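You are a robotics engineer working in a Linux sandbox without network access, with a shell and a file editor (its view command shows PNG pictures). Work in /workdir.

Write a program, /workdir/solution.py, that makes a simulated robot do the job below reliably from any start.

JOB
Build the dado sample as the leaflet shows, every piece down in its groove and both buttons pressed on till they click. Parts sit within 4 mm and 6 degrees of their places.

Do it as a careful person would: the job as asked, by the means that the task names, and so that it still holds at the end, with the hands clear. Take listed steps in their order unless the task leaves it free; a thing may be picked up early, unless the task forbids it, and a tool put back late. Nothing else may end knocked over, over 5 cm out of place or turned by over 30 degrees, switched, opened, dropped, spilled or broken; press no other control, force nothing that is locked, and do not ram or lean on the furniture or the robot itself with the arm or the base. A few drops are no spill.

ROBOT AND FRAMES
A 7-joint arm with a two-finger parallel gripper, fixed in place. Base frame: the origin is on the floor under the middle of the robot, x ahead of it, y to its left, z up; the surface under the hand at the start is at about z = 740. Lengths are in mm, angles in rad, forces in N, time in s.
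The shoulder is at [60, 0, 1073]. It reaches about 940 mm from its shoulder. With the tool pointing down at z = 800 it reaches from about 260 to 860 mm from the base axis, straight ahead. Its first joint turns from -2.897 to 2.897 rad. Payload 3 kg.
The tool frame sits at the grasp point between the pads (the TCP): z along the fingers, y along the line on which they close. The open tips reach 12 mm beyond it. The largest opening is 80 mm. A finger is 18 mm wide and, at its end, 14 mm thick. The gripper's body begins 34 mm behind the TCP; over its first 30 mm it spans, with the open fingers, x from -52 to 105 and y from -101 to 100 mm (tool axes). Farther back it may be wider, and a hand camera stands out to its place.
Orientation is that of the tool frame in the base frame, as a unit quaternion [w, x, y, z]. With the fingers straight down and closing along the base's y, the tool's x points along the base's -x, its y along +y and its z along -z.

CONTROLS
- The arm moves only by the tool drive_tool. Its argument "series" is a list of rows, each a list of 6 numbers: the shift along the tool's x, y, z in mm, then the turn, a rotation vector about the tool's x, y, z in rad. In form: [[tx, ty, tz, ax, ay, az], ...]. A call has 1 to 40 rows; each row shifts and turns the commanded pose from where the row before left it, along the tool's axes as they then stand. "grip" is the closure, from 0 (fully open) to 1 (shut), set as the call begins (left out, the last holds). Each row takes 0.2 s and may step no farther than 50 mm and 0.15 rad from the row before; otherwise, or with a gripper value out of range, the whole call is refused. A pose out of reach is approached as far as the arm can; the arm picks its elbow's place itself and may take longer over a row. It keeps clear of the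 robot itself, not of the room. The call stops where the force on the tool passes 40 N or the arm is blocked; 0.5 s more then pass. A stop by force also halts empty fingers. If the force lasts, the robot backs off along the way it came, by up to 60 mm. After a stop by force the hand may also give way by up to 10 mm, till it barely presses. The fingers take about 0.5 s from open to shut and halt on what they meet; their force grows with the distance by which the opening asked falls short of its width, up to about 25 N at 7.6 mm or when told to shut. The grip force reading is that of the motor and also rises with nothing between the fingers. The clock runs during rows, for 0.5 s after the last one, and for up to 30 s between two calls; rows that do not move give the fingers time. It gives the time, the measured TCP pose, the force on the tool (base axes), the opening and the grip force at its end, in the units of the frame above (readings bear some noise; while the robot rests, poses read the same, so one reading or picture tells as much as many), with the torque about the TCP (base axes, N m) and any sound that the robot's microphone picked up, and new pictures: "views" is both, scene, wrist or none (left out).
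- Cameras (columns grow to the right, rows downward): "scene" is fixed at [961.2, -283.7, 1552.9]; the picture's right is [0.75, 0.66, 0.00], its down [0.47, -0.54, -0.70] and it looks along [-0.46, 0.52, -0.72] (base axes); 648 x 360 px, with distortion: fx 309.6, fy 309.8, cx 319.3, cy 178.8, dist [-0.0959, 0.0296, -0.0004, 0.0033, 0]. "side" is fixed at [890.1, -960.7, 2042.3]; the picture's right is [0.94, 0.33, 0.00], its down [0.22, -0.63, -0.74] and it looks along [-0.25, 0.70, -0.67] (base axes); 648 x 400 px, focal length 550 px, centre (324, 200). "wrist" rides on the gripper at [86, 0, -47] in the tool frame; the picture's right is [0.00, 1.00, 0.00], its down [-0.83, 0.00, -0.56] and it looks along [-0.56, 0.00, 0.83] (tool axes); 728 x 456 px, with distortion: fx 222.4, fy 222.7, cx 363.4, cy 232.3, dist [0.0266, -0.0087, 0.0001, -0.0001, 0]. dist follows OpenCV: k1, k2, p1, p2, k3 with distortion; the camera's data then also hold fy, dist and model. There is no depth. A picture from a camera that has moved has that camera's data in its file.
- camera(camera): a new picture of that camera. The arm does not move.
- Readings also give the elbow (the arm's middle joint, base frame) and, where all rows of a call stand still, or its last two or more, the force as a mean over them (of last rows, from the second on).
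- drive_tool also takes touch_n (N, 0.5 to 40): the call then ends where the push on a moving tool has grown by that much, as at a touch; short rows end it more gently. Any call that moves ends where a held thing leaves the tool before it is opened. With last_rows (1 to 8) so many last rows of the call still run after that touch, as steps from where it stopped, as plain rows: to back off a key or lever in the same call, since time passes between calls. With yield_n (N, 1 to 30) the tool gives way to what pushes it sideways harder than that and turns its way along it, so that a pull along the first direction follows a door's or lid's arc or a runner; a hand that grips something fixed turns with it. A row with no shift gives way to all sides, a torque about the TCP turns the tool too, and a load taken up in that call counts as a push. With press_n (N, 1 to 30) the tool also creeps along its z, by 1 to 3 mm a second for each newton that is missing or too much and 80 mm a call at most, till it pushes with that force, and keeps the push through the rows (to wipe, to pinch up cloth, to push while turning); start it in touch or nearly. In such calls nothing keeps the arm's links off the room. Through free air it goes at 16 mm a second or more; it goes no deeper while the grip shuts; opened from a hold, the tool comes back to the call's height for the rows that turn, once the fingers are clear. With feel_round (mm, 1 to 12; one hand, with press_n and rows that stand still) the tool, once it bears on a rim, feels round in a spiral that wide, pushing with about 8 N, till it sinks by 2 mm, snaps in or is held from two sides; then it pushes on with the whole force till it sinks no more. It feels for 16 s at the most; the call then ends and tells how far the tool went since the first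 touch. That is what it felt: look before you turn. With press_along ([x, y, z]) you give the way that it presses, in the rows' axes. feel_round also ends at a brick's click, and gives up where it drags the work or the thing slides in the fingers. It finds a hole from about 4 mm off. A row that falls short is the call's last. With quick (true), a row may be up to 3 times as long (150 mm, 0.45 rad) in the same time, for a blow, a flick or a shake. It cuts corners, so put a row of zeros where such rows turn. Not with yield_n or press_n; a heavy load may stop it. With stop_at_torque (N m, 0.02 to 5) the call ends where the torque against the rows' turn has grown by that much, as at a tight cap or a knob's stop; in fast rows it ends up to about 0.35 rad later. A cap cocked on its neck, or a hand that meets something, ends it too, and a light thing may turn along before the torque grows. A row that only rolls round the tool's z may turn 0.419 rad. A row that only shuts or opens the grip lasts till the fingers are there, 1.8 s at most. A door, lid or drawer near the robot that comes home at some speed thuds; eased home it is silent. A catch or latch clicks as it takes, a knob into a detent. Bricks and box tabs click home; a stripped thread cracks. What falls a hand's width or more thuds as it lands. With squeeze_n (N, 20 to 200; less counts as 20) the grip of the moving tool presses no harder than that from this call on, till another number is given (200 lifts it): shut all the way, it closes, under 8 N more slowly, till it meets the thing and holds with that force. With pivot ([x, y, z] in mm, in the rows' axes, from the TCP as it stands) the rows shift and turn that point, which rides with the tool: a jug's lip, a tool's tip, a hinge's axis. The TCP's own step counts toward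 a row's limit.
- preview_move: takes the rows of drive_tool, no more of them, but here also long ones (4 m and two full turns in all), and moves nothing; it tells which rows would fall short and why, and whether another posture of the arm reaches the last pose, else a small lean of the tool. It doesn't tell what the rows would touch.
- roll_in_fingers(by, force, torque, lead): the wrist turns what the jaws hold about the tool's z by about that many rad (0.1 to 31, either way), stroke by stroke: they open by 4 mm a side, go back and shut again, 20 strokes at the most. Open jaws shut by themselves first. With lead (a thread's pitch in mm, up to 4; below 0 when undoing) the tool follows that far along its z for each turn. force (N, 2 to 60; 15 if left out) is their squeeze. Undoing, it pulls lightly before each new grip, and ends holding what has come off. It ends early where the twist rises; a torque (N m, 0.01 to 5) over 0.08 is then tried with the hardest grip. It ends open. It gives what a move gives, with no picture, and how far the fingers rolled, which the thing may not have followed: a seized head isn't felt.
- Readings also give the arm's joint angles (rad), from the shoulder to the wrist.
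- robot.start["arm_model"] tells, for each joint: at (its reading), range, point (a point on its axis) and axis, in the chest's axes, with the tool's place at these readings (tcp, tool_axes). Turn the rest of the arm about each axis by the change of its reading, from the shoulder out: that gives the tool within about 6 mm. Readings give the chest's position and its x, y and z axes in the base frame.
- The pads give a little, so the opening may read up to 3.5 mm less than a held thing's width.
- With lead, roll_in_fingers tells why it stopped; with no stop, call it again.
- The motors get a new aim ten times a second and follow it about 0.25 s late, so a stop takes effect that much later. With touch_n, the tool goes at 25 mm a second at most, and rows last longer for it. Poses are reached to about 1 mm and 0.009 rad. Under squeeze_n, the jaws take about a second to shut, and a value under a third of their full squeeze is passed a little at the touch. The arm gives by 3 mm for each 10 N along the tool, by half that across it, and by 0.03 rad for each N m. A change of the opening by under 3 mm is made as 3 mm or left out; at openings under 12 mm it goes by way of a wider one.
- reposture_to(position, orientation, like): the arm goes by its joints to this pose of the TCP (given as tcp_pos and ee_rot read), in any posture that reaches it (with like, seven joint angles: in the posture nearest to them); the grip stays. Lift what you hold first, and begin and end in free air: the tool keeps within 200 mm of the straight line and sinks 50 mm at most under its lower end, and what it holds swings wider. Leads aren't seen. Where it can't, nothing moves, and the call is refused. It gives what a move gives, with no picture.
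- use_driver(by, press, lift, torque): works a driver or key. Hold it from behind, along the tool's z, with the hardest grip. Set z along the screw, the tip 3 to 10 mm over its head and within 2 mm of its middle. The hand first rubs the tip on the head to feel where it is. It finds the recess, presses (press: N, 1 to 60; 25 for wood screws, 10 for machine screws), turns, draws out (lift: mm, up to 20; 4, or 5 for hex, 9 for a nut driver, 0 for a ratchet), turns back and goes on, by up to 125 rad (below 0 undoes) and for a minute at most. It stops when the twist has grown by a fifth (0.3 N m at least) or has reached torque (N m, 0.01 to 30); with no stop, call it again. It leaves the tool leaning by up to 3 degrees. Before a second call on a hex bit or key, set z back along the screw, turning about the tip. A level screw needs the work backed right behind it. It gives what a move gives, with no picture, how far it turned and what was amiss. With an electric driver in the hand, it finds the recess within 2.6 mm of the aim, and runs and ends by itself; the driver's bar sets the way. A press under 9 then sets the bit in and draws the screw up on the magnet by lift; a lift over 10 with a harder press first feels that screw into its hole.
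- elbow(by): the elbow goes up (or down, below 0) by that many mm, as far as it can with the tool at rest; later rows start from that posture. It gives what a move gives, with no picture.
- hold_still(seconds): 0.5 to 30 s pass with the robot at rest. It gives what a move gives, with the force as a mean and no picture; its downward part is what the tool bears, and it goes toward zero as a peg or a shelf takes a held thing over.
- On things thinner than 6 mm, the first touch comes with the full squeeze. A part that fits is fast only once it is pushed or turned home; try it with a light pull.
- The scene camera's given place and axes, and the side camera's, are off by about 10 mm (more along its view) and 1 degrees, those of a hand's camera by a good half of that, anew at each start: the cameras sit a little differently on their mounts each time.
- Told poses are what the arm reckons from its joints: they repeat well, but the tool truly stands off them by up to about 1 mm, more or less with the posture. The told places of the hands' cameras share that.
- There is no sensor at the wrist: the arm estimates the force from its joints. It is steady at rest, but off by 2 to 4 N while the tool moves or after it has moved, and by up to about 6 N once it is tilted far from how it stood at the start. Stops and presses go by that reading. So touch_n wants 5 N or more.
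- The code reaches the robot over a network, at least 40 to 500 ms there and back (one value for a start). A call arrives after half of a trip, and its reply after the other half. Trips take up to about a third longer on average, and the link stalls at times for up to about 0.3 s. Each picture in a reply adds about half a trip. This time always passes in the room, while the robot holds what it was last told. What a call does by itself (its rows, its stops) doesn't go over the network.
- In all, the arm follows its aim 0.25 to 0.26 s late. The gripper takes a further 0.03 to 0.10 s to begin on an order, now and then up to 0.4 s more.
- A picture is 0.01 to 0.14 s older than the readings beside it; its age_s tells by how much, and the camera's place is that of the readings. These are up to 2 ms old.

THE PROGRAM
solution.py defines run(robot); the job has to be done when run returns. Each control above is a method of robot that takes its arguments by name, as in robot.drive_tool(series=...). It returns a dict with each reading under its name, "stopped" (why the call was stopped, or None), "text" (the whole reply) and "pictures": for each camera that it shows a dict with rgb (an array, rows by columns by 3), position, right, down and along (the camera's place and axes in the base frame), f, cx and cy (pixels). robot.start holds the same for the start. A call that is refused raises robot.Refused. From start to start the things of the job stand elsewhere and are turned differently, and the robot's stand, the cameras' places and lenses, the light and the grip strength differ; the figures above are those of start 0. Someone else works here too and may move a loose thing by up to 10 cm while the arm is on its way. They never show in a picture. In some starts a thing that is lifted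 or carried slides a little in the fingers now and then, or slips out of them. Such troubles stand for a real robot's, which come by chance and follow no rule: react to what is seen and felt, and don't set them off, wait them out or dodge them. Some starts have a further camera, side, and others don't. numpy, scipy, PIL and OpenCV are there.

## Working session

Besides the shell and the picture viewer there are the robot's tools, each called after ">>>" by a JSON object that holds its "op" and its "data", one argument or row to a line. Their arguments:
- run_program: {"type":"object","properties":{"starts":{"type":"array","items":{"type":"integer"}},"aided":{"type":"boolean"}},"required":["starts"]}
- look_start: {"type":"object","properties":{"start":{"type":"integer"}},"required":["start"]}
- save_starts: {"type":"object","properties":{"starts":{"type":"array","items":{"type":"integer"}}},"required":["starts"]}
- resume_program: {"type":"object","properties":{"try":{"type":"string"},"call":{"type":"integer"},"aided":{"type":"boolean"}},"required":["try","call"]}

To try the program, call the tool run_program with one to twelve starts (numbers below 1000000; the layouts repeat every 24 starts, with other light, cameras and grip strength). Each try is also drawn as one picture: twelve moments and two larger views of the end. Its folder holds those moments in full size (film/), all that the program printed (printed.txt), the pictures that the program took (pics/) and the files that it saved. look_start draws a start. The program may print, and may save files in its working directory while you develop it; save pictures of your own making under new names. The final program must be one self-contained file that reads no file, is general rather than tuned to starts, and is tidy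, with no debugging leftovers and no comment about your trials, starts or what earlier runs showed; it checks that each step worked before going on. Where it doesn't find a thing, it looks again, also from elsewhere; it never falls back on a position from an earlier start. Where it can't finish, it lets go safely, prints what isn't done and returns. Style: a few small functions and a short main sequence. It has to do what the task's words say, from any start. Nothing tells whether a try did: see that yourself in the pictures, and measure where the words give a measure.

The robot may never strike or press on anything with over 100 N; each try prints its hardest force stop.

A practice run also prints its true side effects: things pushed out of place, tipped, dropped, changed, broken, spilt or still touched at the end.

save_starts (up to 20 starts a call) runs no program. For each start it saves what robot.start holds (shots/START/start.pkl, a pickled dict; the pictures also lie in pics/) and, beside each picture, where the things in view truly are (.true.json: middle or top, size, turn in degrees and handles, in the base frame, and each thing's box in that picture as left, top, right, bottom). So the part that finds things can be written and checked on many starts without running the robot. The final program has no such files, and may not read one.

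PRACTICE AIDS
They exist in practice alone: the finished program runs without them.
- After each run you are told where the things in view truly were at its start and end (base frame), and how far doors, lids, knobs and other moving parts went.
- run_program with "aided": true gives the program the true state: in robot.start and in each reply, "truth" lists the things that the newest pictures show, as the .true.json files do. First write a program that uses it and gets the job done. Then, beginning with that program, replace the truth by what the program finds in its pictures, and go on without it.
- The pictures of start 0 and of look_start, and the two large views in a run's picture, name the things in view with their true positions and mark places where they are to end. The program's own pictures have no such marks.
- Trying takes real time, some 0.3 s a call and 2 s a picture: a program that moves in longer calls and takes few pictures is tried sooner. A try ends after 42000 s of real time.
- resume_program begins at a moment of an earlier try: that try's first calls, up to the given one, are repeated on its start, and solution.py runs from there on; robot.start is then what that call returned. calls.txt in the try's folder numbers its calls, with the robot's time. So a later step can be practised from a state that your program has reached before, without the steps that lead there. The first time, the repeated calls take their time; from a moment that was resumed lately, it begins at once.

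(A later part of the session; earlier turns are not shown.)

```bash
cd /workdir; cat src/i_plan.py
```

```text
# ---------------------------------------------------------------- how to get a part to a place

PAD_AHEAD = 3.0
LEANS = (0, 10, 20, 27, 35, 45, 55, 63, 70, 80)
FINGER_GAPS = (10.0, 6.0, 4.0, 2.5)
WORK_ROOM = Boxes.of([(-290, 290, -200, -55, -20, 40)])
BEHIND = Boxes.of([(-300, 300, 40, 500, -100, 100)])
Hold = namedtuple("Hold", "tool width cost")  # the tool's pose in the part's frame and the width between the pads
Effort = namedtuple("Effort", "cost blockers room", defaults=([], NOTHING))
OUT_OF_REACH = Effort(np.inf)
Move = namedtuple("Move", "like hold place last blockers room")
Shove = namedtuple("Shove", "tool opening shift press")


@functools.cache
def holds_of(kind):
    shape, found = kind.shape, []
    for axis in np.flatnonzero(shape.size < 60)[:1 if kind.round else 3]:
        spots = [(shape.middle[k],) if k == axis else values for k, values in enumerate(kind.spots)]
        for ranked, side, quarter, angle in itertools.product(itertools.product(*map(enumerate, spots)), (1, -1), range(4), LEANS):
            (ranks, spot), y, z = zip(*ranked), side * np.eye(3)[axis], np.eye(3)[axis - 1]
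            tool = frame(spot, np.c_[np.cross(y, z), y, z]) @ turned(Y, 90 * quarter + angle) @ frame(-PAD_AHEAD * Z)
            end_in_sight = abs(spot[0]) < 20 or min(spot[0] * tool[0, [0, 2]]) > -1
            if end_in_sight and PALM.at(tool).gap(shape.bulk) > 2.5:
                found.append(Hold(tool, shape.size[axis], 0.1 * sum(ranks)))
    return found


def room_for(tool, width, obstacles):
    """The widest opening that leaves the fingers as much room outside as inside, and the hand's clearance then."""
    gaps = [hand_boxes(width + 2 * gap).at(tool).gap(obstacles, 12) for gap in FINGER_GAPS]
    best = np.argmax(np.minimum(gaps, FINGER_GAPS) + 0.01 * np.array(gaps))
    return width + 2 * FINGER_GAPS[best], gaps[best]


def rests_for(bench, part, keep_clear=NOTHING):
    """Poses in which the part can be put down for a while, on flat ground away from edges and tall things, each with a cost."""
    shape, pitch, rests = part.kind.shape, 8, []
    plan = lattice((-596, 600, -316, 120), pitch)
    grid = apply(bench.kit, plan)
    spots, level = grid.reshape(-1, 3), bench.kit[2, 3] + 1
    spots[:, 2] = ground(Boxes.join([bench.boxes(part), BEHIND.grown(-30).at(bench.kit), keep_clear]), spots)
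    cost = np.maximum(130 - pitch * ndimage.distance_transform_edt(grid[..., 2] < level + 50), 0).ravel() / 60
    cost += np.maximum(np.abs(np.linalg.norm(spots[:, :2], axis=1) - 540) - 100, 0) / 100
    cost += np.maximum(120 + Boxes.of([(*TABLE_SPAN[:4], -200, 200)]).depth(plan.reshape(-1, 3)), 0) / 60
    cost += np.linalg.norm(plan + 130 * Y, axis=2).ravel() / 600 + np.where(spots[:, 2] < level, 0, np.inf)
    for face, yaw in itertools.product(part.kind.faces + part.kind.ends, range(0, 360, 30)):
        R, lift = turned(Z, yaw)[:3, :3] @ face, np.abs(face[2]) @ shape.size / 2
        footprint = (np.abs(lattice((-200, 201, -200, 201), pitch) @ R) < shape.size / 2 + 12).all(2).astype(np.uint8)
        flat = cv2.morphologyEx(grid[..., 2], cv2.MORPH_GRADIENT, footprint, borderValue=0).ravel() < 1
        free = np.flatnonzero(flat & np.isfinite(cost) & (not part.kind.round or abs(face[2, 2]) > 0.9))
        for k in free[fittest(spots[free] / 4, -cost[free], 4, 1)]:
            rests.append((frame(spots[k] + lift * Z, bench.kit[:3, :3] @ R) @ frame(-shape.middle), cost[k] + 6 * (lift > 100)))
    return rests + (cradles(bench, part) if part.kind.round else [])


def cradles(bench, button):
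    """Rests for a button on its side, over an empty slot of a rack, where it can't roll."""
    spots = apply(bench.kit, [(x, y, 26.8) for x in (-RACK_X, RACK_X) for y in RACK_YS[:2]])
    return [(frame(spot, bench.kit[:3, :3]) @ turned(Z, yaw) @ turned(X, side) @ frame(-button.kind.shape.middle), 0.5)
            for spot in spots[ground(bench.boxes(button), spots) < spots[:, 2]] for yaw in (90, 270) for side in (90, 270)]


def next_faces(bench, button):
    """Poses that take a button on towards its foot: from its head onto its side, and from there upright."""
    shape, goals = button.kind.shape, []
    rests = cradles(bench, button) if button.pose[2, 2] < -0.2 else [rest for rest in rests_for(bench, button) if rest[0][2, 2] > 0.9]
    for (rest, cost), tip in itertools.product(rests, (0, 10, -10, 20, -20, 27, -27)):
        tipped = rest @ button.kind.about_middle(turned(X, tip))
        low, level = (apply(T, shape.corners)[:, 2].min() for T in (tipped, rest))
        if tipped[2, 2] > button.pose[2, 2] + 0.25:
            goals.append((shifted(tipped, (level - low) * Z), cost + abs(tip) / 30))
    return goals


def cheapest_way(cost, first, last):
    """The cost of the cheapest chain (place, hold), (next place, same hold), ... from a first place to a last, and the chain."""
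    reach, trail, best, way = np.where(first, 0, np.inf).astype(cost.dtype), [], np.inf, []
    while len(trail) < 4 and reach.min() < best:
        trail.append((reach, (reach[:, None] + cost).min(0)))
        reach = (trail[-1][1] + cost).min(1)
        place = np.where(last, reach, np.inf).argmin()
        if last[place] and reach[place] < best:
            best, way = reach[place], []
            for before, held in trail[::-1]:
                hold = (held + cost[place]).argmin()
                way = [((before + cost[:, hold]).argmin(), hold), (place, hold)] + way
                place = way[0][0]
    return best, way


class Planner:
    """Finds how to bring a part to one of some goals, by way of rests and with loose parts moved aside if need be."""

    def __init__(self, joints, bench, part, movable):
        self.joints, self.bench, self.part, self.holds = joints, bench, part, holds_of(part.kind)
        self.movable = {other: other.boxes.grown(2.5 * (other.kind.shape.size[2] > 55)) for other in movable}
        self.fixed = bench.boxes(part, *movable)
        self.tools = np.array([hold.tool for hold in self.holds])

    def leanings(self, place):
        """For each hold, how far the hand leans and the part's weight twists it; infinite under the table or out of reach."""
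        tools = place @ self.tools
        lowest = (tools[:, 2, :3] @ hand_boxes(30).corners().T).min(1) + tools[:, 2, 3]
        lean, tilt = np.arccos(np.clip(-tools[:, 2, 2], -1, 1)), np.abs(tools[:, 2, 1])
        lever = np.linalg.norm((tools[:, :3, 3] - apply(place, self.part.kind.shape.middle))[:, :2], axis=1)
        return np.where(((lowest > TABLE_Z) | (tilt > 0.1)) & (lean < 1.6) & (tilt < 0.65) & self.joints.within_reach(tools),
                        lean * (1 + lean) + 2 * tilt + lever / 40 + [hold.cost for hold in self.holds], np.inf)

    def hand_at(self, place, hold):
        """The hand's boxes, or None if it would touch what can't be moved."""
        hand = hand_boxes(hold.width + 2 * FINGER_GAPS[-1]).at(place @ hold.tool)
        return hand if hand.gap(self.fixed, 2) > 1.2 and hand.gap(ROBOT_FOOT) > 25 else None

    def effort(self, place, hold):
        """How awkward this hold is there (infinite: can't be done), the loose parts in its way, and the room it takes."""
        tool, hand = place @ hold.tool, self.hand_at(place, hold)
        if not hand:
            return Effort(np.inf)
        low = self.joints.posture(tool)
        strain = np.inf if low is None else max(map(self.joints.strain, (low, self.joints.posture(shifted(tool, 120 * Z)))))
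        if strain > 2 or self.joints.links(low).gap(self.fixed) < 10:
            return OUT_OF_REACH
        room = Boxes.join([hand.grown(0.5), self.joints.links(low).grown(8)])
        blockers = [other for other, boxes in self.movable.items() if room.gap(boxes, 1) < 0]
        staying = Boxes.join([self.fixed, *(boxes for other, boxes in self.movable.items() if other not in blockers)])
        tight = max(0, 3 / (room_for(tool, hold.width, staying)[1] + 0.5) - 0.5)
        return Effort(tight + max(0, strain - 0.25) + 6 * len(blockers), blockers, room)

    def first_move(self, start, goals, rests):
        """The first move of the best way from a pose, if there is one, given (pose, cost) of the goals and of the rests."""
        alike, turns = self.part.kind.alike, self.tools[:, :3, :3]
        places, prices = zip(*[(start @ like, 0) for like in alike], *goals, *rests)
        cost = np.array([self.leanings(place) + price + 1.7 for place, price in zip(places, prices)], np.float32)
        for k, miss in itertools.product(range(len(alike)), self.part.misses):
            cost[k] += 3 * ((places[k][:3, :3] @ turns * miss[:3, :3]).sum((1, 2)) > 2.9)
        index, known, failures, best = np.arange(len(places)) - len(alike), {}, np.zeros(len(places)), (np.inf, [])
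        while len(known) < 8000:
            least, way = cheapest_way(cost, index < 0, (index >= 0) & (index < len(goals)))
            if best[0] <= least + 0.01 + len(known) / 1000:
                break
            for place, hold in sorted(set(way) - set(known)):
                effort = known[place, hold] = self.effort(places[place], self.holds[hold])
                cost[place, hold] += effort.cost - 0.2
                cost[place] += 3 * (effort is OUT_OF_REACH) * (turns == turns[hold]).all((1, 2))
                if effort.cost == np.inf:
                    failures[place] += 1
                    if failures[place] == 40:
                        cost[place, [k for k in np.flatnonzero(cost[place] < np.inf) if not self.hand_at(places[place], self.holds[k])]] = np.inf
                    break
            else:
                best = min(best, (sum(cost[stop] for stop in way), way))
        way, efforts = best[1], [known[stop] for stop in best[1]]
        return way and Move(alike[way[0][0]], self.holds[way[0][1]], places[way[1][0]], len(way) == 2,
                            sum((e.blockers for e in efforts), []), Boxes.join(e.room for e in efforts))

    def touches(self, shift):
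        """Where fingertips slide the part by a shift, behind it or on it, with their opening and the force to press with."""
        part, way, others = self.part, unit(shift), self.bench.boxes(self.part)
        corners, across = part.boxes.corners(), np.cross(unit(shift), Z)
        half, top, opening = np.ptp(corners @ way) / 2, corners[:, 2].max(), 80 * (np.ptp(corners @ across) > 120)
        behind = part.middle * (1, 1, 0) - (half + 18) * way
        swept = lattice((-15, 35 + np.linalg.norm(shift), -15 - opening / 2, 16 + opening / 2), 3).reshape(-1, 3) @ (way, across, Z)
        floor = ground(others, behind + swept).max()
        if top > floor + 5 and np.abs(across @ part.pose[:3, :3]).max() > 0.98:
            yield behind + (floor + 1.7) * Z, opening, 0
        for ahead in (0, half - 9) * bool(half > 0.8 * np.ptp(corners[:, 2])):
            point = part.middle + ahead * way
            height = ground(part.boxes, point[None])[0]
            if height > part.middle[2]:
                yield point * (1, 1, 0) + height * Z, 0, 7

    def shove_by(self, shift):
        """How the hand can slide the part by a shift, if it can."""
        way, others = unit(shift), self.bench.boxes(self.part)
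        for lean, (point, opening, press), yaw in itertools.product((0, 25, -25, 45, -45), self.touches(shift), (0, 180, 90, 270)):
            turn = frame(rot=np.c_[way, np.cross(way, Z), -Z]) @ turned(Z, yaw) @ turned(Y, lean)
            tips = finger_boxes(opening).at(turn).corners()
            tool = shifted(turn, point - tips[tips[:, 2] < tips[:, 2].min() + 0.1].mean(0))
            lead = hand_boxes(opening).at(tool).gap(self.part.boxes)
            path = [shifted(tool, k * (shift + (lead + 2) * way)) for k in np.linspace(0, 1, 8)]
            if (lead > (-3 if press else 2) and not (opening and yaw % 180)
                    and all(hand_boxes(opening).at(T).gap(others) > 1 for T in path)
                    and all(self.joints.strain(self.joints.posture(T)) < 2 for T in (tool, path[-1], shifted(tool, 60 * Z)))):
                return Shove(tool, opening, (path[-1] - tool)[:3, 3], press)
        return None

    def first_shove(self, goals, rests):
        """The shortest slide over the ground after which there is a way, if there is one."""
        part, others = self.part, self.bench.boxes(self.part)
        heading = bearing_of(part.pose[:3, np.abs(part.pose[2, :3]).argmin()])
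        for length, turn in itertools.product((10, 20, 32, 50, 75, 110), (0, 90, 180, 270, 45, 135, 225, 315)):
            shift = length * turned(Z, heading + turn)[:3, 0]
            end = levelled(part.kind, shifted(part.pose, shift), others)
            free = min(part.boxes.at(frame(k * shift + 3 * Z)).gap(others) for k in np.linspace(0, 1, 12)) > min(0, part.boxes.gap(others))
            on_table = Boxes.of([(*TABLE_SPAN[:4], -200, 200)]).at(self.bench.kit).depth(part.middle[None] + shift)[0] < -12
            if free and on_table and part.kind.shape.bulk.at(end).gap(others) > -1:
                shove = self.shove_by(shift)
                if shove and self.first_move(end, goals, rests):
                    return shove
        return None

    def rest_for(self, hold, rests):
        """The best of the rests that can be reached with this hold, if any."""
        self.holds, self.tools = [hold], hold.tool[None]
        rests = sorted(((self.leanings(place)[0] + price, place) for place, price in rests), key=lambda rest: rest[0])
        return next((place for cost, place in rests if cost < np.inf and self.effort(place, hold).cost < np.inf), None)
```

```bash
cd /workdir; cat src/j_work.py
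```

```text
# ---------------------------------------------------------------- looking round

SURVEY = [(0, -90, 6, 90), (-360, -80, 18, 90), (-340, -20, 7, 0), (-100, -80, 16, -90), (130, -20, 32, 90),
          (340, -20, 7, 180), (360, -80, 18, 90)]  # x and y of what is looked at, the camera's lean and its bearing
OTHER_VIEWS = sorted(itertools.product((0, 15, -15, 30), (0, 30, -30, 60, -60, 100, -100, 140, -140, 180), (0, 50, 100, 180)),
                     key=lambda change: np.abs(change) @ (2, 1, 0.7))
STORE = {SKIRTING: -92, SHOE: -136, TOP_RAIL: -184, CHAIR_RAIL: -238.5}
UNSEEN = Boxes.of([(*TABLE_SPAN[:4], 0, 260)])


class Trouble(Exception):
    """Something didn't go as planned."""


def demand(condition, complaint):
    if not condition:
        raise Trouble(complaint)


def bearing_of(way):
    return np.degrees(np.arctan2(way[1], way[0]))


class Scout:
    """Takes the hand's camera round and keeps the bench's account of things true."""

    def __init__(self, robot):
        self.arm, self.held, self.grasp = Arm(robot), None, None
        pictures = [Picture(data, self.arm.pose, 80) for data in robot.start["pictures"].values()]
        self.bench = Bench(spot_board(pictures)[0], pictures)

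    def hazards(self):
        """All that stands about, with much, little and no room round each loose part in case it has been moved."""
        loose = [apply(part.pose, part.kind.shape.corners) for part in self.bench.loose(self.held)]
        return [Boxes.join([self.bench.boxes(self.held),
                            Boxes.of([np.c_[corners.min(0) - (room, room, 0), corners.max(0) + (room, room, 0)] for corners in loose if room])])
                for room in (90, 30, 0)]

    def aim(self, target, lean, bearing, distance, hazards, hiders=NOTHING):
        """Points the camera at a target from about that side, or from as near to that as the arm can get."""
        arm = self.arm
        for tip, turn, further in OTHER_VIEWS:
            tool = arm.looking(target, lean + tip, bearing + turn, distance + further)
            hand = hand_boxes(80).at(tool)
            if min(hand.gap(hazards[0]), hand.gap(ROBOT_FOOT)) < 25 or hiders.hides(apply(tool, arm.camera[:3, 3]), target[None])[0]:
                continue
            if arm.joints.strain(arm.joints.posture(tool)) < 0.7 and arm.travel(tool, hazards):
                return True
        return False

    def survey(self, turn=0):
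        """Pictures of the whole table from well above it."""
        kit = self.bench.kit
        hazards = [UNSEEN.at(kit).grown(-less) for less in (0, 70)] + self.hazards() * bool(self.bench.parts)
        self.arm.grip(80)
        pictures = [self.arm.picture() for x, y, lean, bearing in SURVEY
                    if self.aim(apply(kit, (x, y, 0)), lean, bearing + turn + bearing_of(kit[:3, 0]), 430, hazards)]
        demand(len(pictures) > 2, "the arm can't get round the table")
        return pictures

    def find_kit(self):
        """Finds the board, and from its edges how the camera really sits. Gives the pictures that this took."""
        for turn in (0, 25, -25):
            pictures = self.survey(turn)
            rough = spot_board(pictures)[0]
            mount, kit, merit = max((calibrate(pictures, rough @ frame(y * Y)) for y in (-15, 0, 15)), key=lambda fit: fit[2])
            self.bench = Bench(kit, pictures)
            LOG(self, 'kit', None, None, len(pictures), '%.2f' % merit, delta(np.eye(4), mount), delta(rough, kit))
            if merit > 0.2:
                self.arm.mount = mount
                for picture in pictures:
                    picture.pose = picture.pose @ mount
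                return pictures
        raise Trouble("the board isn't to be seen")

    def take_stock(self):
        """Finds the leaflet and the parts. Those that don't show well are looked for again when they are needed."""
        pictures, bench = self.find_kit(), self.bench
        bench = self.bench
        bench.parts = [Part(BEADBOARD, bench.kit @ frame((x, y, 0))) for x in (-RACK_X, RACK_X) for y in RACK_YS]
        for kind in (LEAFLET, SKIRTING, CHAIR_RAIL, TOP_RAIL, SHOE, POST, POST, PLINTH, PLINTH, BUTTON, BUTTON):
            part = Part(kind, bench.kit @ frame(STORE[kind] * Y) if kind in STORE else None)
            sure, pose = search(bench, part, pictures, bench.spots(kind), 5)
            part.pose = pose if sure > LIKELY or kind is LEAFLET else None
            part.pictures = pictures
            bench.parts.append(part)
            LOG(self, 'stock', None, part, '%.1f' % sure, where(self, kind, pose))
        LOG(self, 'survey', pictures, None)

    def look(self, near_base=False):
        """A picture whose place has been set right by the kit's edges in it, and the tool's place with it."""
        picture, bench = self.arm.picture(), self.bench
        if self.held:
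            self.held.pose = picture.tool @ self.grasp
        self.arm.drift = bench.register(picture, near_base, self.held)
        picture.move(self.arm.drift)
        if self.held:
            self.held.pose = picture.tool @ self.grasp
        return picture

    def locate(self, part):
        """Finds the part from close by and from three sides, looking further afield if it has gone."""
        bench, distance = self.bench, 150 + 0.35 * part.kind.shape.size.max()
        self.arm.grip(80)
        for turn in (0, 25, -25, 40):
            if part.pose is None:
                sure, part.pose = search(bench, part, self.survey(turn), bench.spots(part.kind), 5)
                LOG(self, 'sought', None, part, '%.1f' % sure, where(self, part.kind, part.pose))
            was, spots = part.middle, bench.spots(part.kind)
            part.pictures = [self.look() for side in (-70, 0, 70)
                             if self.aim(was, 25, bearing_of(was) + side + turn, distance, self.hazards(), bench.boxes(part))]
            demand(part.pictures, f"there is no way to look at the {part.kind.name}")
            sure, part.pose = search(bench, part, part.pictures, spots[np.linalg.norm((spots - was)[:, :2], axis=1) < 170], 3)
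            LOG(self, 'locate', part.pictures, part, '%.1f' % sure, where(self, part.kind, part.pose), 'moved %.1f' % np.linalg.norm(part.middle - was))
            if sure < LIKELY:
                part.pose = None
            elif np.linalg.norm(part.middle - was) < 40:
                part.pose, part.checked = part.kind.unrolled(part.pose), part.checked + 1
                return
        raise Trouble(f"a {part.kind.name} isn't to be found")

    def look_at_held(self, near_base, slack=0.35):
        """Finds how the part sits between the pads. False if it doesn't show."""
        picture, part = self.look(near_base), self.held
        merit, pose = in_hand(self.bench, part, picture, slack)
        change = delta(np.eye(4), inv(picture.tool) @ pose @ inv(self.grasp))  # DEV
        if merit > 0.22:
            part.pose, self.grasp = pose, inv(picture.tool) @ pose
        LOG(self, 'held', picture, part, '%.2f' % merit, change, self.bench.note, 'base %.2f' % self.bench.merit, delta(np.eye(4), self.bench.own), delta(picture.tool, self.arm.told))
        return merit > 0.22

    def find_base(self):
        """Looks whether the base is still where it was."""
        bench = self.bench
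        for distance in (420, 260):
            if self.aim(apply(bench.base, 30 * Z), 25, bearing_of(bench.base[:3, 1]), distance, self.hazards()):
                picture = self.look(True)
                LOG(self, 'base', picture, None, '%.2f' % bench.merit, delta(bench.kit, bench.base))


# ---------------------------------------------------------------- the work

PECKS = [(0.5 * k ** 0.5 * np.sin(2.4 * k), 0.5 * k ** 0.5 * np.cos(2.4 * k), 0) for k in (0, *range(2, 25))]  # a sunflower


def squared(grasp, planned):
    """The part's pose in the hand once the pads have centred it and laid it flat."""
    off = grasp @ inv(planned)
    return frame(off[:3, 3] * (1, 0, 1), rotvec(off) * Y) @ planned


class Builder(Scout):
    """Moves the parts."""

    def go(self, tool):
        load = self.held.kind.shape.bulk.at(self.grasp) if self.held else NOTHING
        demand(self.arm.travel(tool, self.hazards(), load), self.arm.reply["stopped"] or "there is no way for the arm")

    def lower(self, by, force=6):
        """Goes straight down, till something is touched at the latest."""
        steps = between(self.arm.pose, shifted(self.arm.pose, -by * Z), 1.5)
        self.arm.drive(steps[:4] + steps[4:-7:3] + steps[4:][-7:], touch_n=force)
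        self.check_hold()

    def check_hold(self):
        demand(not self.held or self.arm.opening > self.held.kind.shape.size.min() - 4, "a part has left the fingers")

    def clearance(self, part, tool):
        """How far the tool has to be raised for the fingers to be well above the part."""
        return max(45, part.boxes.corners()[:, 2].max() + 20 - finger_boxes(40).at(tool).corners()[:, 2].min())

    def hover(self, part, move):
        """Goes over the part and looks again. False if it isn't as the move takes it to be."""
        planned, tool = part.pose, part.pose @ move.like @ move.hold.tool
        self.go(shifted(tool, self.clearance(part, tool) * Z))
        picture = self.look()
        merit, pose = fitted(self.bench, part, planned, [*part.pictures, picture], (6, 4, 3, 2, 1.5))
        near = shown(part.kind.shape, pose, [picture], self.bench.boxes(part))
        LOG(self, 'hover', picture, part, '%.2f %.2f' % (merit, near), delta(planned, pose))
        if near < 0.25 / 3 ** part.checked - 0.01:
            self.locate(part)
            return False
        part.pose, part.pictures = pose, [*part.pictures, picture]
        return part.kind.same(pose, planned, 5)

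    def pick(self, part, move):
        arm, hold = self.arm, move.hold
        part.pose = part.pose @ move.like
        tool = part.pose @ hold.tool
        part.misses.append(tool)
        arm.grip(room_for(tool, hold.width, self.bench.boxes(part))[0])
        arm.settle(shifted(tool, (self.clearance(part, tool) - 12) * Z), within=0.6)
        arm.drive([*between(arm.pose, tool), tool], touch_n=6)
        LOG(self, 'down', None, part, delta(tool, arm.pose), arm.reply['stopped'], '%.1f' % arm.opening)
        demand(apart(arm.pose, tool)[0] < 2.5, f"the fingers don't get round the {part.kind.name}")
        arm.grip(0)
        LOG(self, 'grip', None, part, delta(tool, arm.pose), '%.1f' % arm.opening, arm.reply['gripper_force'])
        demand(abs(arm.opening - hold.width + 1) < 3.5, f"the fingers have missed the {part.kind.name}")
        part.pictures, part.misses = [], []
        self.held, self.grasp = part, squared(inv(arm.pose) @ part.pose, inv(hold.tool))
        demand(arm.rise(30), f"the {part.kind.name} doesn't come up")

    def underside(self, place):
        """The corners, in the tool's frame, that the held part stands on at that place."""
        corners = self.held.kind.shape.corners
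        heights = apply(place, corners)[:, 2]
        return apply(self.grasp, corners[heights < heights.min() + 1])

    def heights(self, place):
        """How far these corners are above that place."""
        corners = self.underside(place)
        return (apply(self.arm.pose, corners) - apply(place @ inv(self.grasp), corners))[:, 2]

    def come_over(self, place, height, within):
        self.arm.settle(shifted(place, height * Z) @ inv(self.grasp), self.underside(place), within)

    def carry(self, place, height, near_base):
        self.go(shifted(place, height * Z) @ inv(self.grasp))
        self.check_hold()
        shows = self.look_at_held(near_base, 0.8)
        hand = hand_boxes(self.arm.opening).at(place @ inv(self.grasp))
        demand((shows or self.held.kind is BUTTON or not near_base) and hand.gap(self.bench.boxes(self.held)) > -2.5,
               f"the {self.held.kind.name} has slid too far in the fingers")

    def put_down(self, place):
        self.carry(place, 25, False)
        self.come_over(place, 10, 0.6)
        self.lower(self.heights(place).min() + 6)
        LOG(self, 'floor', None, self.held, delta(place, self.arm.pose @ self.grasp), bool(self.arm.reply['stopped']))
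        demand(self.heights(place).min() < 9, f"the {self.held.kind.name} doesn't get down to its rest")
        self.let_go()

    def enter(self, seat, mouth, stop, pecks):
        """Takes the held part through a mouth down to a stop (heights above its seat) by small tries. Gives the one that went."""
        arm, part, base = self.arm, self.held, self.bench
        for peck in pecks:
            height = self.heights(base.base @ seat).min()
            if height < mouth + 6:
                arm.drive([shifted(arm.pose, (mouth + 9 - height) * Z)])
                self.look_at_held(True)
            place = base.base @ seat
            self.lower(self.heights(place).min() - mouth - 4)
            self.come_over(place @ frame(peck), mouth + 2.5, 0.25)
            before = delta(place, arm.pose @ self.grasp)  # DEV
            self.lower(mouth + 2.5 - (stop or -4))
            touched = arm.reply['stopped']  # DEV
            if part.kind.long:
                self.look_at_held(True)
            LOG(self, 'peck', None, part, mouth, np.round(peck[:2], 1), before, '->', delta(place, arm.pose @ self.grasp), '%.1f' % self.heights(place).max(), bool(touched))
            if self.heights(place).max() < min(stop + 3.5 + 5 * (part.kind is BUTTON), mouth - 2):
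                return peck
        raise Trouble(f"the {part.kind.name} doesn't go in")

    def insert(self, place, mouths):
        """Carries the held part over its place on the base, takes it down through the mouths above that, and lets go."""
        seat, pecks = inv(self.bench.base) @ place, PECKS
        self.carry(place, mouths[0] + 22, True)
        for mouth, stop in zip(mouths, [mouth + 5 for mouth in mouths[1:]] + [0]):
            went = self.enter(seat, mouth, stop, pecks)
            pecks = sorted(PECKS, key=lambda peck: peck != went)
        lever = (self.arm.pose[:3, 3] - place[:3, 3]) @ place[:3, 0]
        if abs(lever) > 30:  # draws a rail's far end off the groove's rim, should it ride there
            self.arm.drive([shifted(self.arm.pose, np.sign(lever) * by * place[:3, 0] + 0.5 * Z) for by in (1, 2, 2, 0.8, 0.8)])
        self.let_go()

    def let_go(self):
        arm, part = self.arm, self.held
        part.pose, part.checked, self.held = arm.pose @ self.grasp, 0, None
        arm.grip(room_for(arm.pose, arm.opening + 0.5, self.bench.boxes(part))[0])
        arm.rise(self.clearance(part, arm.pose))

    def shove(self, part, shove):
        """Slides a part that the fingers can't get round, by pushing it or with the fingertips pressed on it."""
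        demand(shove, f"there is no way to take the {part.kind.name}")
        arm = self.arm
        arm.grip(shove.opening)
        self.go(shifted(shove.tool, 45 * Z))
        self.look()
        arm.settle(shifted(shove.tool, 12 * Z), within=0.6)
        arm.drive(between(arm.pose, shifted(shove.tool, -shove.press * Z), 1), touch_n=6)
        force = dict(press_n=shove.press, press_along=(-arm.pose[2, :3]).tolist()) if shove.press else dict(touch_n=12)
        arm.drive(between(arm.pose, shifted(arm.pose, shove.shift), 2), **force)
        LOG(self, 'shove', None, part, shove.press, shove.shift, delta(shove.tool, arm.pose), arm.reply['stopped'])
        arm.drive([shifted(arm.pose, 4 * (Z if shove.press else -unit(shove.shift)))])
        arm.rise(50)
        part.pose = shifted(part.pose, 0.8 * shove.shift)
        self.locate(part)

    def park(self, part, keep_clear=NOTHING, pinned=()):
        """Puts a part aside, the same way up, and outside the room before the base if it can. False if there is no way."""
        rests = [(rest, cost + extra) for room, extra in ((WORK_ROOM.at(self.bench.kit), 0), (NOTHING, 8))
                 for rest, cost in rests_for(self.bench, part, Boxes.join([keep_clear, room])) if rest[2, :3] @ part.pose[2, :3] > 0.8]
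        return self.bring(part, rests, (), keep_clear, pinned)

    def bring(self, part, goals, mouths=(), keep_clear=NOTHING, pinned=()):
        """Brings a part to one of the goals, by way of rests if need be, and moves aside what is in the way, but for the pinned."""
        bench, stuck = self.bench, []
        for _ in range(14):
            if part.pose is None or part.kind in (PLINTH, CHAIR_RAIL, BUTTON) and not part.checked:
                self.locate(part)
            planner = Planner(self.arm.joints, bench, part, bench.loose(part, *pinned, *stuck))
            rests = rests_for(bench, part, keep_clear)
            move = planner.first_move(part.pose, goals, rests)
            LOG(self, 'plan', None, part, move and plan_words(self, part, move))
            if not move and pinned:
                return False
            if not move and not part.checked:
                self.locate(part)
            elif not move:
                self.shove(part, planner.first_shove(goals, rests))
            elif move.blockers:
                if not self.park(move.blockers[0], Boxes.join([keep_clear, move.room.grown(15)]), (*pinned, part)):
                    stuck.append(move.blockers[0])
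            elif self.hover(part, move):
                self.pick(part, move)
                if move.last and mouths:
                    self.insert(move.place, mouths)
                else:
                    self.put_down(move.place)
                if move.last:
                    return True
        raise Trouble(f"the {part.kind.name} doesn't get to its place")

    def fetch(self, part):
        """Brings a small part to the front if it lies where the work will bar the way to it."""
        for _ in range(3):
            if part.kind in (PLINTH, BUTTON) and part.pose is not None and BEHIND.at(self.bench.kit).hides(TABLE_Z * Z, part.middle[None])[0]:
                try:
                    self.park(part)
                except Trouble as trouble:
                    print("Trying again:", trouble)
                    self.recover()

    def recover(self):
        """Gets the hand free after some trouble, with what it holds put down safely."""
        arm, part = self.arm, self.held
        if part and arm.opening > 5:
            arm.rise(30)
            planner = Planner(arm.joints, self.bench, part, [])
            rest = planner.rest_for(Hold(inv(self.grasp), arm.opening, 0), rests_for(self.bench, part))
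            try:
                demand(rest is not None, "there is no rest")
                self.put_down(rest)
            except Trouble:
                arm.drive(between(arm.pose, shifted(arm.pose, -400 * Z)), touch_n=6)
                self.let_go()
        else:
            self.held = None
            arm.grip(max(arm.opening, 20))
            arm.rise(60)
            if part:
                self.seek_dropped(part)

    def seek_dropped(self, part):
        """Finds where a part has landed, looking first under the hand."""
        part.pose, part.checked = self.arm.pose @ self.grasp, 0
        floor = ground(self.bench.boxes(part), part.middle[None])[0]
        part.pose = shifted(part.pose, (floor - part.boxes.corners()[:, 2].min()) * Z)
        try:
            self.locate(part)
        except Trouble as trouble:
            print("Going on:", trouble)

    def stand_up(self, button):
        """Turns a button that lies on its head or its side onto its foot."""
        for _ in range(5):
            if not button.checked:
                self.locate(button)
            if button.pose[2, 2] > 0.8:
                return
            self.bring(button, next_faces(self.bench, button))
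        raise Trouble("a button won't stand up")

    def press(self, button, home, clicks):
        """Presses a button on with the shut fingers, harder each time, till there has been one more click."""
        arm = self.arm
        top = home @ frame((0, 0, BUTTON.shape.size[2] + 12)) @ turned(X, 180)
        tool = min((top @ turned(Z, angle) for angle in range(0, 360, 90)), key=lambda T: apart(T, arm.pose)[1])
        arm.grip(0)
        self.go(shifted(tool, 25 * Z))
        for force in (15, 26, 40):
            if arm.clicks == clicks:
                arm.settle(shifted(tool, 10 * Z), within=0.6)
                arm.drive(between(arm.pose, shifted(tool, -29 * Z), 1.1), touch_n=force)
                LOG(self, 'press', None, button, force, delta(tool, arm.pose), arm.reply['ft_force'], arm.reply.get('heard'))
                arm.rise(12)
        arm.rise(45)
        demand(arm.clicks > clicks, "a button doesn't click")

    def sits(self, part, home):
        """Whether the part is seen to be down in its place, rather than riding on a rim with one end or both."""
        bench, shape = self.bench, part.kind.shape
        for side in (None, 0, 35, -35)[int(part.kind.long):]:
            if side is not None:
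                self.aim(part.middle, 50, bearing_of(bench.base[:3, 1]) + side, 150 + shape.size[0] / 5, self.hazards())
            picture, hiders, fits = self.look(True), bench.boxes(part), []
            for up, tip, roll in [(0, 0, 0), (4, 1, 0), (4, -1, 0), (8, 0, 0)] + [(2.5, 0, 0.37), (2.5, 0, -0.37)] * (part.kind is SHOE):
                pose = home @ frame(up * Z, (roll, tip * 8 / max(shape.size[0], 200), 0))
                pose = align([(shape, pose)], [picture], hiders, frame(part.middle), [0.7] * 3 + [0.01] * 3, (5, 4, 3, 2, 1.5)) @ pose
                fits.append((shown(shape, pose, [picture], hiders) - 0.004 * up, pose))
            merit, pose = max(fits, key=lambda fit: fit[0])
            LOG(self, 'after', picture, part, side, '%.2f' % merit, delta(home, pose), *('%.2f' % fit[0] for fit in fits), 'base %.2f' % bench.merit, delta(bench.kit, bench.base))
            if merit > 0.3 and part.kind.down_in(pose, home):
                return True
        return False

    def fit(self, kind, foot, mouths):
        """One step of the leaflet."""
        bench, clicks = self.bench, self.arm.clicks

        def home():
            return bench.base @ frame(foot)
        part = min((p for p in bench.parts if p.kind is kind and not p.seated),
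                   key=lambda p: 1e4 if p.pose is None else np.linalg.norm(p.middle - home()[:3, 3]))
        for attempt in range(6):
            try:
                if attempt:
                    self.find_base()
                    self.locate(part)
                if not attempt or not kind.down_in(part.pose, home() @ frame(2.5 * (kind is BUTTON) * Z)):
                    if kind is BUTTON:
                        self.stand_up(part)
                    self.bring(part, [(home() @ like, 0) for like in kind.alike], mouths)
                    demand(kind is BUTTON or self.sits(part, min((home() @ like for like in kind.alike), key=lambda T: apart(T, part.pose)[1])),
                           f"the {kind.name} doesn't sit in its place")
                if kind is BUTTON:
                    self.press(part, home(), clicks)
                part.pose, part.seated = home(), True
                return
            except Trouble as trouble:
                print("Trying again:", trouble)
                self.recover()
        raise Trouble(f"the {kind.name} can't be fitted")
```

```bash
cd /workdir; cat src/h_bench.py src/k_main.py
```

```text
# ---------------------------------------------------------------- what is on the table

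LIKELY, SURE = 1.5, 2.2


def lattice(span, pitch):
    """A level grid of points over (x0, x1, y0, y1)."""
    x, y = np.meshgrid(np.arange(span[0], span[1], pitch), np.arange(span[2], span[3], pitch))
    return np.stack([x, y, 0.0 * x], -1)


class Part:
    """A part and its pose, the pictures that show it there, how often it was found there, and tool poses that missed it."""

    def __init__(self, kind, pose=None):
        self.kind, self.pose, self.seated, self.pictures, self.checked, self.misses = kind, pose, False, [], 0, []

    @property
    def body(self):
        return self.kind.shape, self.pose

    @property
    def middle(self):
        return apply(self.pose, self.kind.shape.middle)

    @property
    def boxes(self):
        return self.kind.shape.bulk.at(self.pose).grown(6 * (self.kind is LEAFLET))


class Bench:
    """The kit, the leaflet and the parts, as far as they have been found."""

    def __init__(self, kit, pictures):
        self.kit, self.base, self.parts = kit, kit, []
        board = apply(kit, lattice(BOARD_SPAN, 20).reshape(-1, 3))
        colours = np.concatenate([sample(p.smooth, px[seen]) for p in pictures for px, seen in [p.project(board)]])
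        self.board_colour = np.median(colours[colours.sum(1) > np.median(colours.sum(1))], 0)

    def loose(self, *but):
        return [p for p in self.parts if p.pose is not None and p.kind is not LEAFLET and not p.seated and p not in but]

    def solids(self, *but):
        """Colours and boxes of all that is known."""
        fixed = [("blue", Boxes.of([TABLE_SPAN])), ("board", BOARD.solid), ("wood", FITTINGS.bulk.take(FITTINGS.bulk.c[:, 2] > 0))]
        return [(colour, boxes.at(self.kit)) for colour, boxes in fixed] + [("wood", BASE.solid.at(self.base))] + [
            (p.kind.colour, p.boxes) for p in self.parts if p not in but and p.pose is not None]

    def boxes(self, *but):
        return Boxes.join(boxes for _, boxes in self.solids(*but))

    def register(self, picture, near_base, held):
        """The correction to a picture's place that the kit's edges in it call for.

        The base lies loose: near it, its own edges count most, and it is followed in pictures with nothing held before it.
        """
        seated = [part for part in self.parts if part.seated]
        hiders = Boxes.join([self.boxes(), held.boxes.grown(3) if held else NOTHING])
        view = picture, [(FITTINGS, self.kit)], [(BASE, self.base), *(part.body for part in seated)], hiders
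        slack = (1 if held else 2) if near_base else 1e-3
        near = register(*view, 1e-3, (4, 3, 2, 1.5))
        wide = max((register(*view, slack, (*first, 4, 3, 2, 1.5, 1.5)) for first in ((8, 6), (12, 12, 8, 8, 6, 6, 4))), key=lambda fit: fit[0])
        merit, common, own = wide if wide[0] > max(0.15, near[0] - 0.02) else near
        self.merit, self.own = merit, inv(self.base) @ own @ self.base  # DEV
        if held:
            return inv(common @ own)
        self.base = own @ self.base
        for part in seated:
            part.pose = own @ part.pose
        return inv(common)

    def spots(self, kind):
        """Points over which such a thing may be: the leaflet stands behind the board, and no part under it."""
        spots = lattice((*TABLE_SPAN[:2], 130, 400) if kind is LEAFLET else (*TABLE_SPAN[:3], 280), 6)
        spots = apply(self.kit, spots.reshape(-1, 3))
        for part in self.parts:
            if part.kind is LEAFLET and kind is not LEAFLET and part.pose is not None:
                x, y, _ = apply(inv(part.pose @ frame(rot=LEAFLET.faces[0].T)), spots).T
                spots = spots[(np.abs(x) > 225) | (y < 0)]
        return spots


def ground(boxes, points):
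    """The height of what lies under each point."""
    start, way = boxes.local(points * (1, 1, 0) + 2000 * Z), 1e-9 - boxes.R[:, 2]
    enter, leave = (-start / way - boxes.h / np.abs(way)).max(2), (-start / way + boxes.h / np.abs(way)).min(2)
    return np.where(enter < leave, 2000 - enter, TABLE_Z).max(1)


def ramp(value, zero, one):
    return np.clip((value - zero) / (one - zero), 0, 1)


def colour_classes(picture, board_colour):
    """How much each pixel looks like each colour, judged against the board's so that the light drops out."""
    r, g, b = np.moveaxis(np.log((picture.smooth + 8) / (board_colour + 8)).astype(np.float32), 2, 0)
    cool, light = b - r, (r + g + b) / 3
    green = g - r - cool / 3
    blue = ramp(cool - np.maximum(light, 0), 0.38, 0.48) * ramp(green, 0.2, 0.14)
    pale = ramp(np.abs(green), 0.09, 0.05) * (1 - blue) * ramp(light, -1.4, -1.0)
    return {"blue": blue, "paper": pale, "cream": pale, "white": pale * ramp(cool, 0.1, 0.25) * ramp(light, -0.6, -0.3),
            "green": np.maximum(ramp(green, 0.04, 0.1) * ramp(light, 0.1, -0.2) * (1 - blue),
                                ramp(green, -0.03, 0.04) * ramp(light, -0.8, -1.1)),
            "red": ramp(green, -0.05, -0.1) * ramp(light, -0.2, -0.5)}


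def edge_field(picture, mask):
    """Edge strength with the doubled angle of the edge's normal within a mask, spread over a few pixels."""
    dx, dy = (cv2.Sobel(picture.smooth, cv2.CV_32F, *order) / 8 for order in ((1, 0), (0, 1)))
    field = np.dstack([(dx * dx - dy * dy).sum(2), (2 * dx * dy).sum(2)])
    faint = (0.05 * picture.smooth.mean(2) + 3) ** 2
    return cv2.GaussianBlur(field * (mask / (np.linalg.norm(field, axis=2) + faint))[..., None], (0, 0), 1.5)


def straight_edges(picture, mask):
    """The eye and the rays through both ends of each straight edge that lies mostly within the mask."""
    lines = cv2.createLineSegmentDetector().detect(cv2.cvtColor(picture.rgb, cv2.COLOR_RGB2GRAY))[0]
    ends = np.zeros((1, 2, 2)) if lines is None else lines.reshape(-1, 2, 2).astype(float)
    along = np.einsum("kj,nji->nki", np.linspace((0.9, 0.1), (0.1, 0.9), 7), ends)
    rows = np.concatenate([np.tile(picture.pose[:3, 3], (len(ends), 1, 1)), picture.rays(ends)], 1)
    return rows[sample(mask.astype(np.float32), along).mean(1) > 0.6]


class Clues:
    """What some pictures say for and against a part standing somewhere, beside all that is known."""

    def __init__(self, bench, part, pictures, *ignored):
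        self.shape, self.pictures, self.views, self.lines = part.kind.shape, pictures, [], []
        solids, colour = bench.solids(part, *ignored), part.kind.colour
        for picture in pictures:
            depth, number = picture.render(Boxes.join([boxes for _, boxes in solids] + [picture.blockers]))
            names = np.array([name for name, boxes in solids for _ in boxes.c] + ["?"] * (len(picture.blockers.c) + 1))
            classes, printed = colour_classes(picture, bench.board_colour), (names == "paper")[number // 3]
            alike = np.isin(names, ("?", colour, "wood") + ("board",) * (colour == "cream"))[number // 3]
            merit = np.where(alike, 0.2 + 0.5 * classes["white"] * (colour == "cream"), 1)
            plain = (ndimage.maximum_filter(number, 4) == ndimage.minimum_filter(number, 4)) & ~printed
            merit = (classes[colour] * (1 + merit) - 1).astype(np.float32)
            self.views.append((picture, depth * ~printed, merit, edge_field(picture, plain)))
            self.lines.append(straight_edges(picture, plain & (number >= 0) & ndimage.maximum_filter(classes[colour] > 0.5, 5)))
        self.rng = np.random.default_rng(len(pictures))
        inside = self.rng.uniform(self.shape.low, self.shape.high, (2000, 3))
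        self.inside = inside[self.shape.bulk.depth(inside) < -0.5][:32]
        odds = self.shape.crease * (np.abs(self.shape.ways) @ self.shape.size) ** -0.4
        self.rim = self.rng.choice(len(odds), 90, p=odds / odds.sum())

    @staticmethod
    def _in_sight(picture, depth, points):
        px, seen = picture.project(points)
        column, row = np.moveaxis(px.astype(int) * seen[..., None], -1, 0)
        to_eye = picture.pose[:3, 3].astype(points.dtype) - points
        return px, seen & (np.einsum("...i,...i", to_eye, to_eye) < (depth[row, column] + 3) ** 2), to_eye

    def colour(self, points):
        """From -1 (the wrong colour in all pictures, or in none of them) to 1 for each point."""
        total, count = 0, 0
        for picture, depth, merit, _ in self.views:
            px, seen, _ = self._in_sight(picture, depth, points)
            total, count = total + seen * sample(merit, px), count + seen
        return np.where(count > 0, total / (0.8 * count + 0.2 * len(self.views)), -1)

    def edges(self, R, middles, rim):
        """How well these edge points lie on edges that nothing known accounts for."""
        shape, total, count = self.shape, 0, 0
        offsets, ways, *faces = ((v[rim] @ R.transpose(0, 2, 1)).astype(np.float32) for v in (
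            shape.points - shape.middle, shape.ways, shape.face_a, shape.face_b))
        points = offsets + middles[:, None].astype(np.float32)
        for picture, depth, _, field in self.views:
            px, seen, to_eye = self._in_sight(picture, depth, points)
            seen &= np.maximum(*(np.einsum("...i,...i", face, to_eye) for face in faces)) > 0
            (u, v), (c, s) = (np.moveaxis(a, 2, 0) for a in (picture.project(points + ways)[0] - px, sample(field, px)))
            total += (seen * (c * (v * v - u * u) - 2 * s * u * v) / (u * u + v * v + 1e-6)).mean(1)
            count += seen.mean(1)
        return total / (0.8 * count + 0.12 * len(self.views))

    def score(self, R, middles, share=1.0):
        """How well the part would fit with these turns and middles, judged by a share of its points."""
        inside = (self.inside[:int(32 * share)] - self.shape.middle) @ R.transpose(0, 2, 1) + middles[:, None]
        return self.colour(inside.astype(np.float32)).mean(1) + 3 * self.edges(R, middles, self.rim[:int(90 * share)])


def yawed(angles, R):
    return Rotation.from_rotvec(np.outer(angles, Z)).as_matrix() @ R


def guesses_by_colour(bench, part, clues, spots, count):
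    """Random resting poses (turns and middles) over those spots where the part's colour is seen."""
    faces, under = np.array(part.kind.faces), ground(bench.boxes(part), spots)
    middles = np.concatenate([np.c_[spots[:, :2], under + height] for height in np.abs(faces[:, 2]) @ part.kind.shape.size / 2])
    odds = np.exp(5 * clues.colour(middles))
    drawn = clues.rng.choice(len(middles), count, p=odds / odds.sum())
    return yawed(clues.rng.uniform(0, 2 * np.pi, count), faces[drawn // len(spots)]), middles[drawn]


def guesses_by_lines(bench, part, clues, spots, count):
    """Random resting poses over the spots that put one of the part's edges on a straight edge in a picture."""
    shape, rng, lines = part.kind.shape, clues.rng, np.concatenate(clues.lines)
    if not len(lines):
        return np.zeros((0, 3, 3)), np.zeros((0, 3))
    odds = np.linalg.norm(lines[:, 1] - lines[:, 2], axis=1) ** 1.5
    eye, first, last = lines[rng.choice(len(lines), count, p=odds / odds.sum())].transpose(1, 0, 2)
    R, k = rng.choice(part.kind.faces, count), rng.choice(np.flatnonzero(shape.crease), count)
    way, normal = np.einsum("nij,nj->ni", R, shape.ways[k]), np.cross(first, last)
    yaw = np.arctan2(normal[:, 0], -normal[:, 1]) - np.arctan2(way[:, 1], way[:, 0]) + np.pi * rng.integers(2, size=count)
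    R = yawed(np.where(np.abs(way[:, 2]) < 0.9, yaw, rng.uniform(0, 2 * np.pi, count)), R)
    offset = np.einsum("nij,nj->ni", R, shape.points[k] - shape.middle)
    z = bench.kit[2, 3] - BOARD_THICK * rng.integers(2, size=count) + np.abs(R[:, 2]) @ shape.size / 2
    ray = first + (last - first) * rng.uniform(0, 1, (count, 1))
    middles = eye + ray * ((z + offset[:, 2] - eye[:, 2]) / ray[:, 2])[:, None] - offset
    over = cKDTree(spots[:, :2]).query(middles[:, :2], distance_upper_bound=10)[0] < 10
    return R[over], middles[over]


def candidates(bench, part, clues, spots):
    """The likeliest poses of a part that rests over one of the spots, bred from random ones."""
    shape, rng = part.kind.shape, clues.rng
    R, middles = map(np.concatenate, zip(guesses_by_colour(bench, part, clues, spots, 12000),
                                         guesses_by_lines(bench, part, clues, spots, 24000)))
    unlikely = (part.kind is LEAFLET) * (R[:, :, 0] @ bench.kit[:3, 0] < 0.85)
    best = np.argsort(9 * unlikely - clues.score(R, middles, 0.2))[:2000]
    R, middles = R[best], middles[best]
    score, size = clues.score(R, middles), shape.size / 2
    for keep, step in ((150, 4), (80, 3), (60, 3), (40, 2), (30, 1.5), (20, 1)):
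        parents = np.repeat(fittest(middles, score, keep), 8)
        turn = rng.normal(0, step / np.sqrt((size ** 2).sum() - size ** 2), (len(parents), 3))
        shift = R[parents] @ rng.normal(0, step * (0.5 + size / 50), (len(parents), 3))[..., None]
        young = R[parents] @ Rotation.from_rotvec(turn).as_matrix(), middles[parents] + shift[..., 0] * (1, 1, 0.6)
        R, middles = np.concatenate([R, young[0]]), np.concatenate([middles, young[1]])
        score = np.r_[score, clues.score(*young)]
    return [frame(middles[k], R[k]) @ frame(-shape.middle) for k in fittest(middles, score, 4, 1)]


def fittest(middles, score, count, crowd=8):
    """The best, but no more than a crowd of them close together."""
    chosen = []
    for k in np.argsort(-score):
        if (np.abs(middles[chosen] - middles[k]).max(1) < 25).sum() < crowd:
            chosen.append(k)
        if len(chosen) == count:
            break
    return chosen


def levelled(kind, pose, boxes):
    """The nearest pose in which such a part rests flat on the boxes, or down in a rack."""
    shape, up = kind.shape, max((face[2] for face in kind.faces + kind.ends), key=lambda up: up @ pose[2, :3])
    lean, middle = np.cross(pose[:3, :3] @ up, Z), apply(pose, shape.middle)
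    lean *= np.arcsin(min(1, np.linalg.norm(lean))) / (np.linalg.norm(lean) + 1e-9)
    flat = frame(middle, lean) @ frame(rot=pose[:3, :3]) @ frame(-shape.middle)
    floor = ground(boxes, middle[None])[0]
    return shifted(flat, Z * min((floor, min(floor, TABLE_Z + BOARD_THICK)) - apply(flat, shape.corners)[:, 2].min(), key=abs))


def shown(shape, pose, pictures, hiders):
    """How well the shape's edges show in the pictures: about 0.2 by chance and 0.6 where it is."""
    weights = support([(shape, pose)], pictures, hiders)
    return weights.sum() / (len(weights) + 30)


def fitted(bench, part, pose, pictures, reaches):
    """How well the part shows once laid on the pictures' edges, and its pose then: flat, if that does about as well."""
    shape, hiders = part.kind.shape, bench.boxes(part)

    def laid(pose, spread):
        pose = align([(shape, pose)], pictures, hiders, frame(apply(pose, shape.middle)), spread, reaches) @ pose
        return shown(shape, pose, pictures, hiders), pose
    merit, free = laid(pose, (5, 5, 5, 0.1, 0.1, 0.1))
    uneven = np.ptp(ground(hiders, apply(free, shape.corners))) > 1
    flats = [(levelled(part.kind, T, hiders), T) for T in (pose, free)]
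    fits = [laid(flat, (5, 5, 0.2, 2e-4, 2e-4, 0.1)) for flat, T in flats if part.kind.same(flat, T, 7, min(60, 515 / shape.size.min()))]
    trust = 0.5 if len(pictures) == 1 else 0.9 if uneven else 0.75
    return max([(trust * merit, free), *fits], key=lambda fit: fit[0])


def ways_round(bench, part, pose, pictures):
    """The best of the fits of the part turned each way in which it fills about the same room; upright, if in doubt."""
    fits = [fitted(bench, part, pose @ flip, pictures, (5, 3, 2, 1.5)) for flip in part.kind.flips]
    return max(fits, key=lambda fit: fit[0] * (1.1 if fit[1][2, 2] > 0.9 else 1))


def judged(bench, part, pose, clues):
    """How sure it is that the part is near this pose (about 1 for a chance likeness, 3 for the part), and its best pose."""
    shape = part.kind.shape
    slides = np.outer(np.linspace(-0.4, 0.4, 81), shape.size * (shape.size == shape.size.max()))
    pose = fitted(bench, part, pose, clues.pictures, (8, 6, 4, 3, 2))[1]
    scores = clues.score(np.tile(pose[:3, :3], (len(slides), 1, 1)), apply(pose, shape.middle + slides))
    merit, pose = ways_round(bench, part, pose @ frame(slides[scores.argmax()]), clues.pictures)
    others = bench.boxes(part)
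    gap = others.depth(apply(pose, shape.corners)).min() if part.kind.round else shape.bulk.at(pose).gap(others)
    return clues.score(pose[None, :3, :3], apply(pose, shape.middle[None]))[0] + 2 * merit + 0.2 * min(0, 2 + gap), pose


def search(bench, part, pictures, spots, rounds):
    """How sure the part's likeliest pose is, and that pose: where it is thought to be, or else over one of the spots."""
    clues = Clues(bench, part, pictures)
    found = [] if part.pose is None else [judged(bench, part, part.pose, clues)]
    for _ in range(rounds):
        if any(sure > SURE for sure, _ in found) or not len(spots):
            break
        for pose in candidates(bench, part, clues, spots):
            found.append(judged(bench, part, pose, clues))
            spots = spots[np.abs(spots - apply(pose, part.kind.shape.middle))[:, :2].max(1) > 25]
    return max(found, key=lambda one: one[0])


def in_hand(bench, part, picture, slack):
    """How well a held part shows, and its pose: about part.pose, unless it shows clearly better as slid between the pads."""
    shape, tool, hiders = part.kind.shape, picture.tool, bench.boxes(part)
    clues = Clues(bench, part, [picture], *(p for p in bench.parts if p.kind is LEAFLET))

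    def laid(pose, slack):
        spread = (slack, 0.2, slack, 0.002, 0.007 * slack + 0.015 * part.kind.long, 0.002)
        pose = align([(shape, pose)], [picture], hiders, tool, spread, (8, 6, 4, 4, 3, 3, 2, 1.5)) @ pose
        merit = shown(shape, pose, [picture], hiders)
        return merit + 0.1 * clues.score(pose[None, :3, :3], apply(pose, shape.middle[None]))[0], merit, pose
    in_sight, in_all = (len(Edges(picture, [part.body], boxes).points) for boxes in (hiders, NOTHING))
    if in_sight < 0.6 * in_all:
        bench.note = 'hidden'  # DEV
        return 0, part.pose
    size = clues.rng.choice((0.2, 1, 1), (9000, 1))
    pitch = Rotation.from_rotvec(clues.rng.normal(0, 0.13 * size) * tool[:3, 1]).as_matrix()
    shift = (clues.rng.normal(0, 5, (9000, 3)) * (1, 0, 1) * clues.rng.permutation(size)) @ tool[:3, :3].T
    R, middles = pitch @ part.pose[:3, :3], pitch @ (part.middle - tool[:3, 3]) + tool[:3, 3] + shift
    best = np.argsort(-clues.score(R, middles, 0.5))[:400]
    best = best[fittest(middles[best] * 10, clues.score(R[best], middles[best]), 8, 2)]
    kept = laid(part.pose, slack)
    slid = max((laid(frame(middles[k], R[k]) @ frame(-shape.middle), 2.5) for k in best), key=lambda fit: fit[0])
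    bench.note = '%.2f/%.2f %.2f/%.2f %s' % (*kept[:2], *slid[:2], delta(inv(tool) @ part.pose @ inv(part.pose) @ tool, inv(tool) @ slid[2] @ inv(part.pose) @ tool))  # DEV
    return (slid if slid[0] > kept[0] + 0.12 and slid[1] > 0.32 else kept)[1:]


def run(robot):
    builder, to_do = Builder(robot), list(STEPS)
    try:
        builder.take_stock()
        for part in builder.bench.parts:
            builder.fetch(part)
        while to_do:
            builder.fit(*to_do[0])
            to_do.pop(0)
        print("The sample is built and both buttons have clicked.")
    except Trouble as trouble:
        print(f"Giving up, as {trouble}. Not fitted:", ", ".join(kind.name for kind, _, _ in to_do))
    builder.arm.rise(80)
    builder.arm.grip(80)
```

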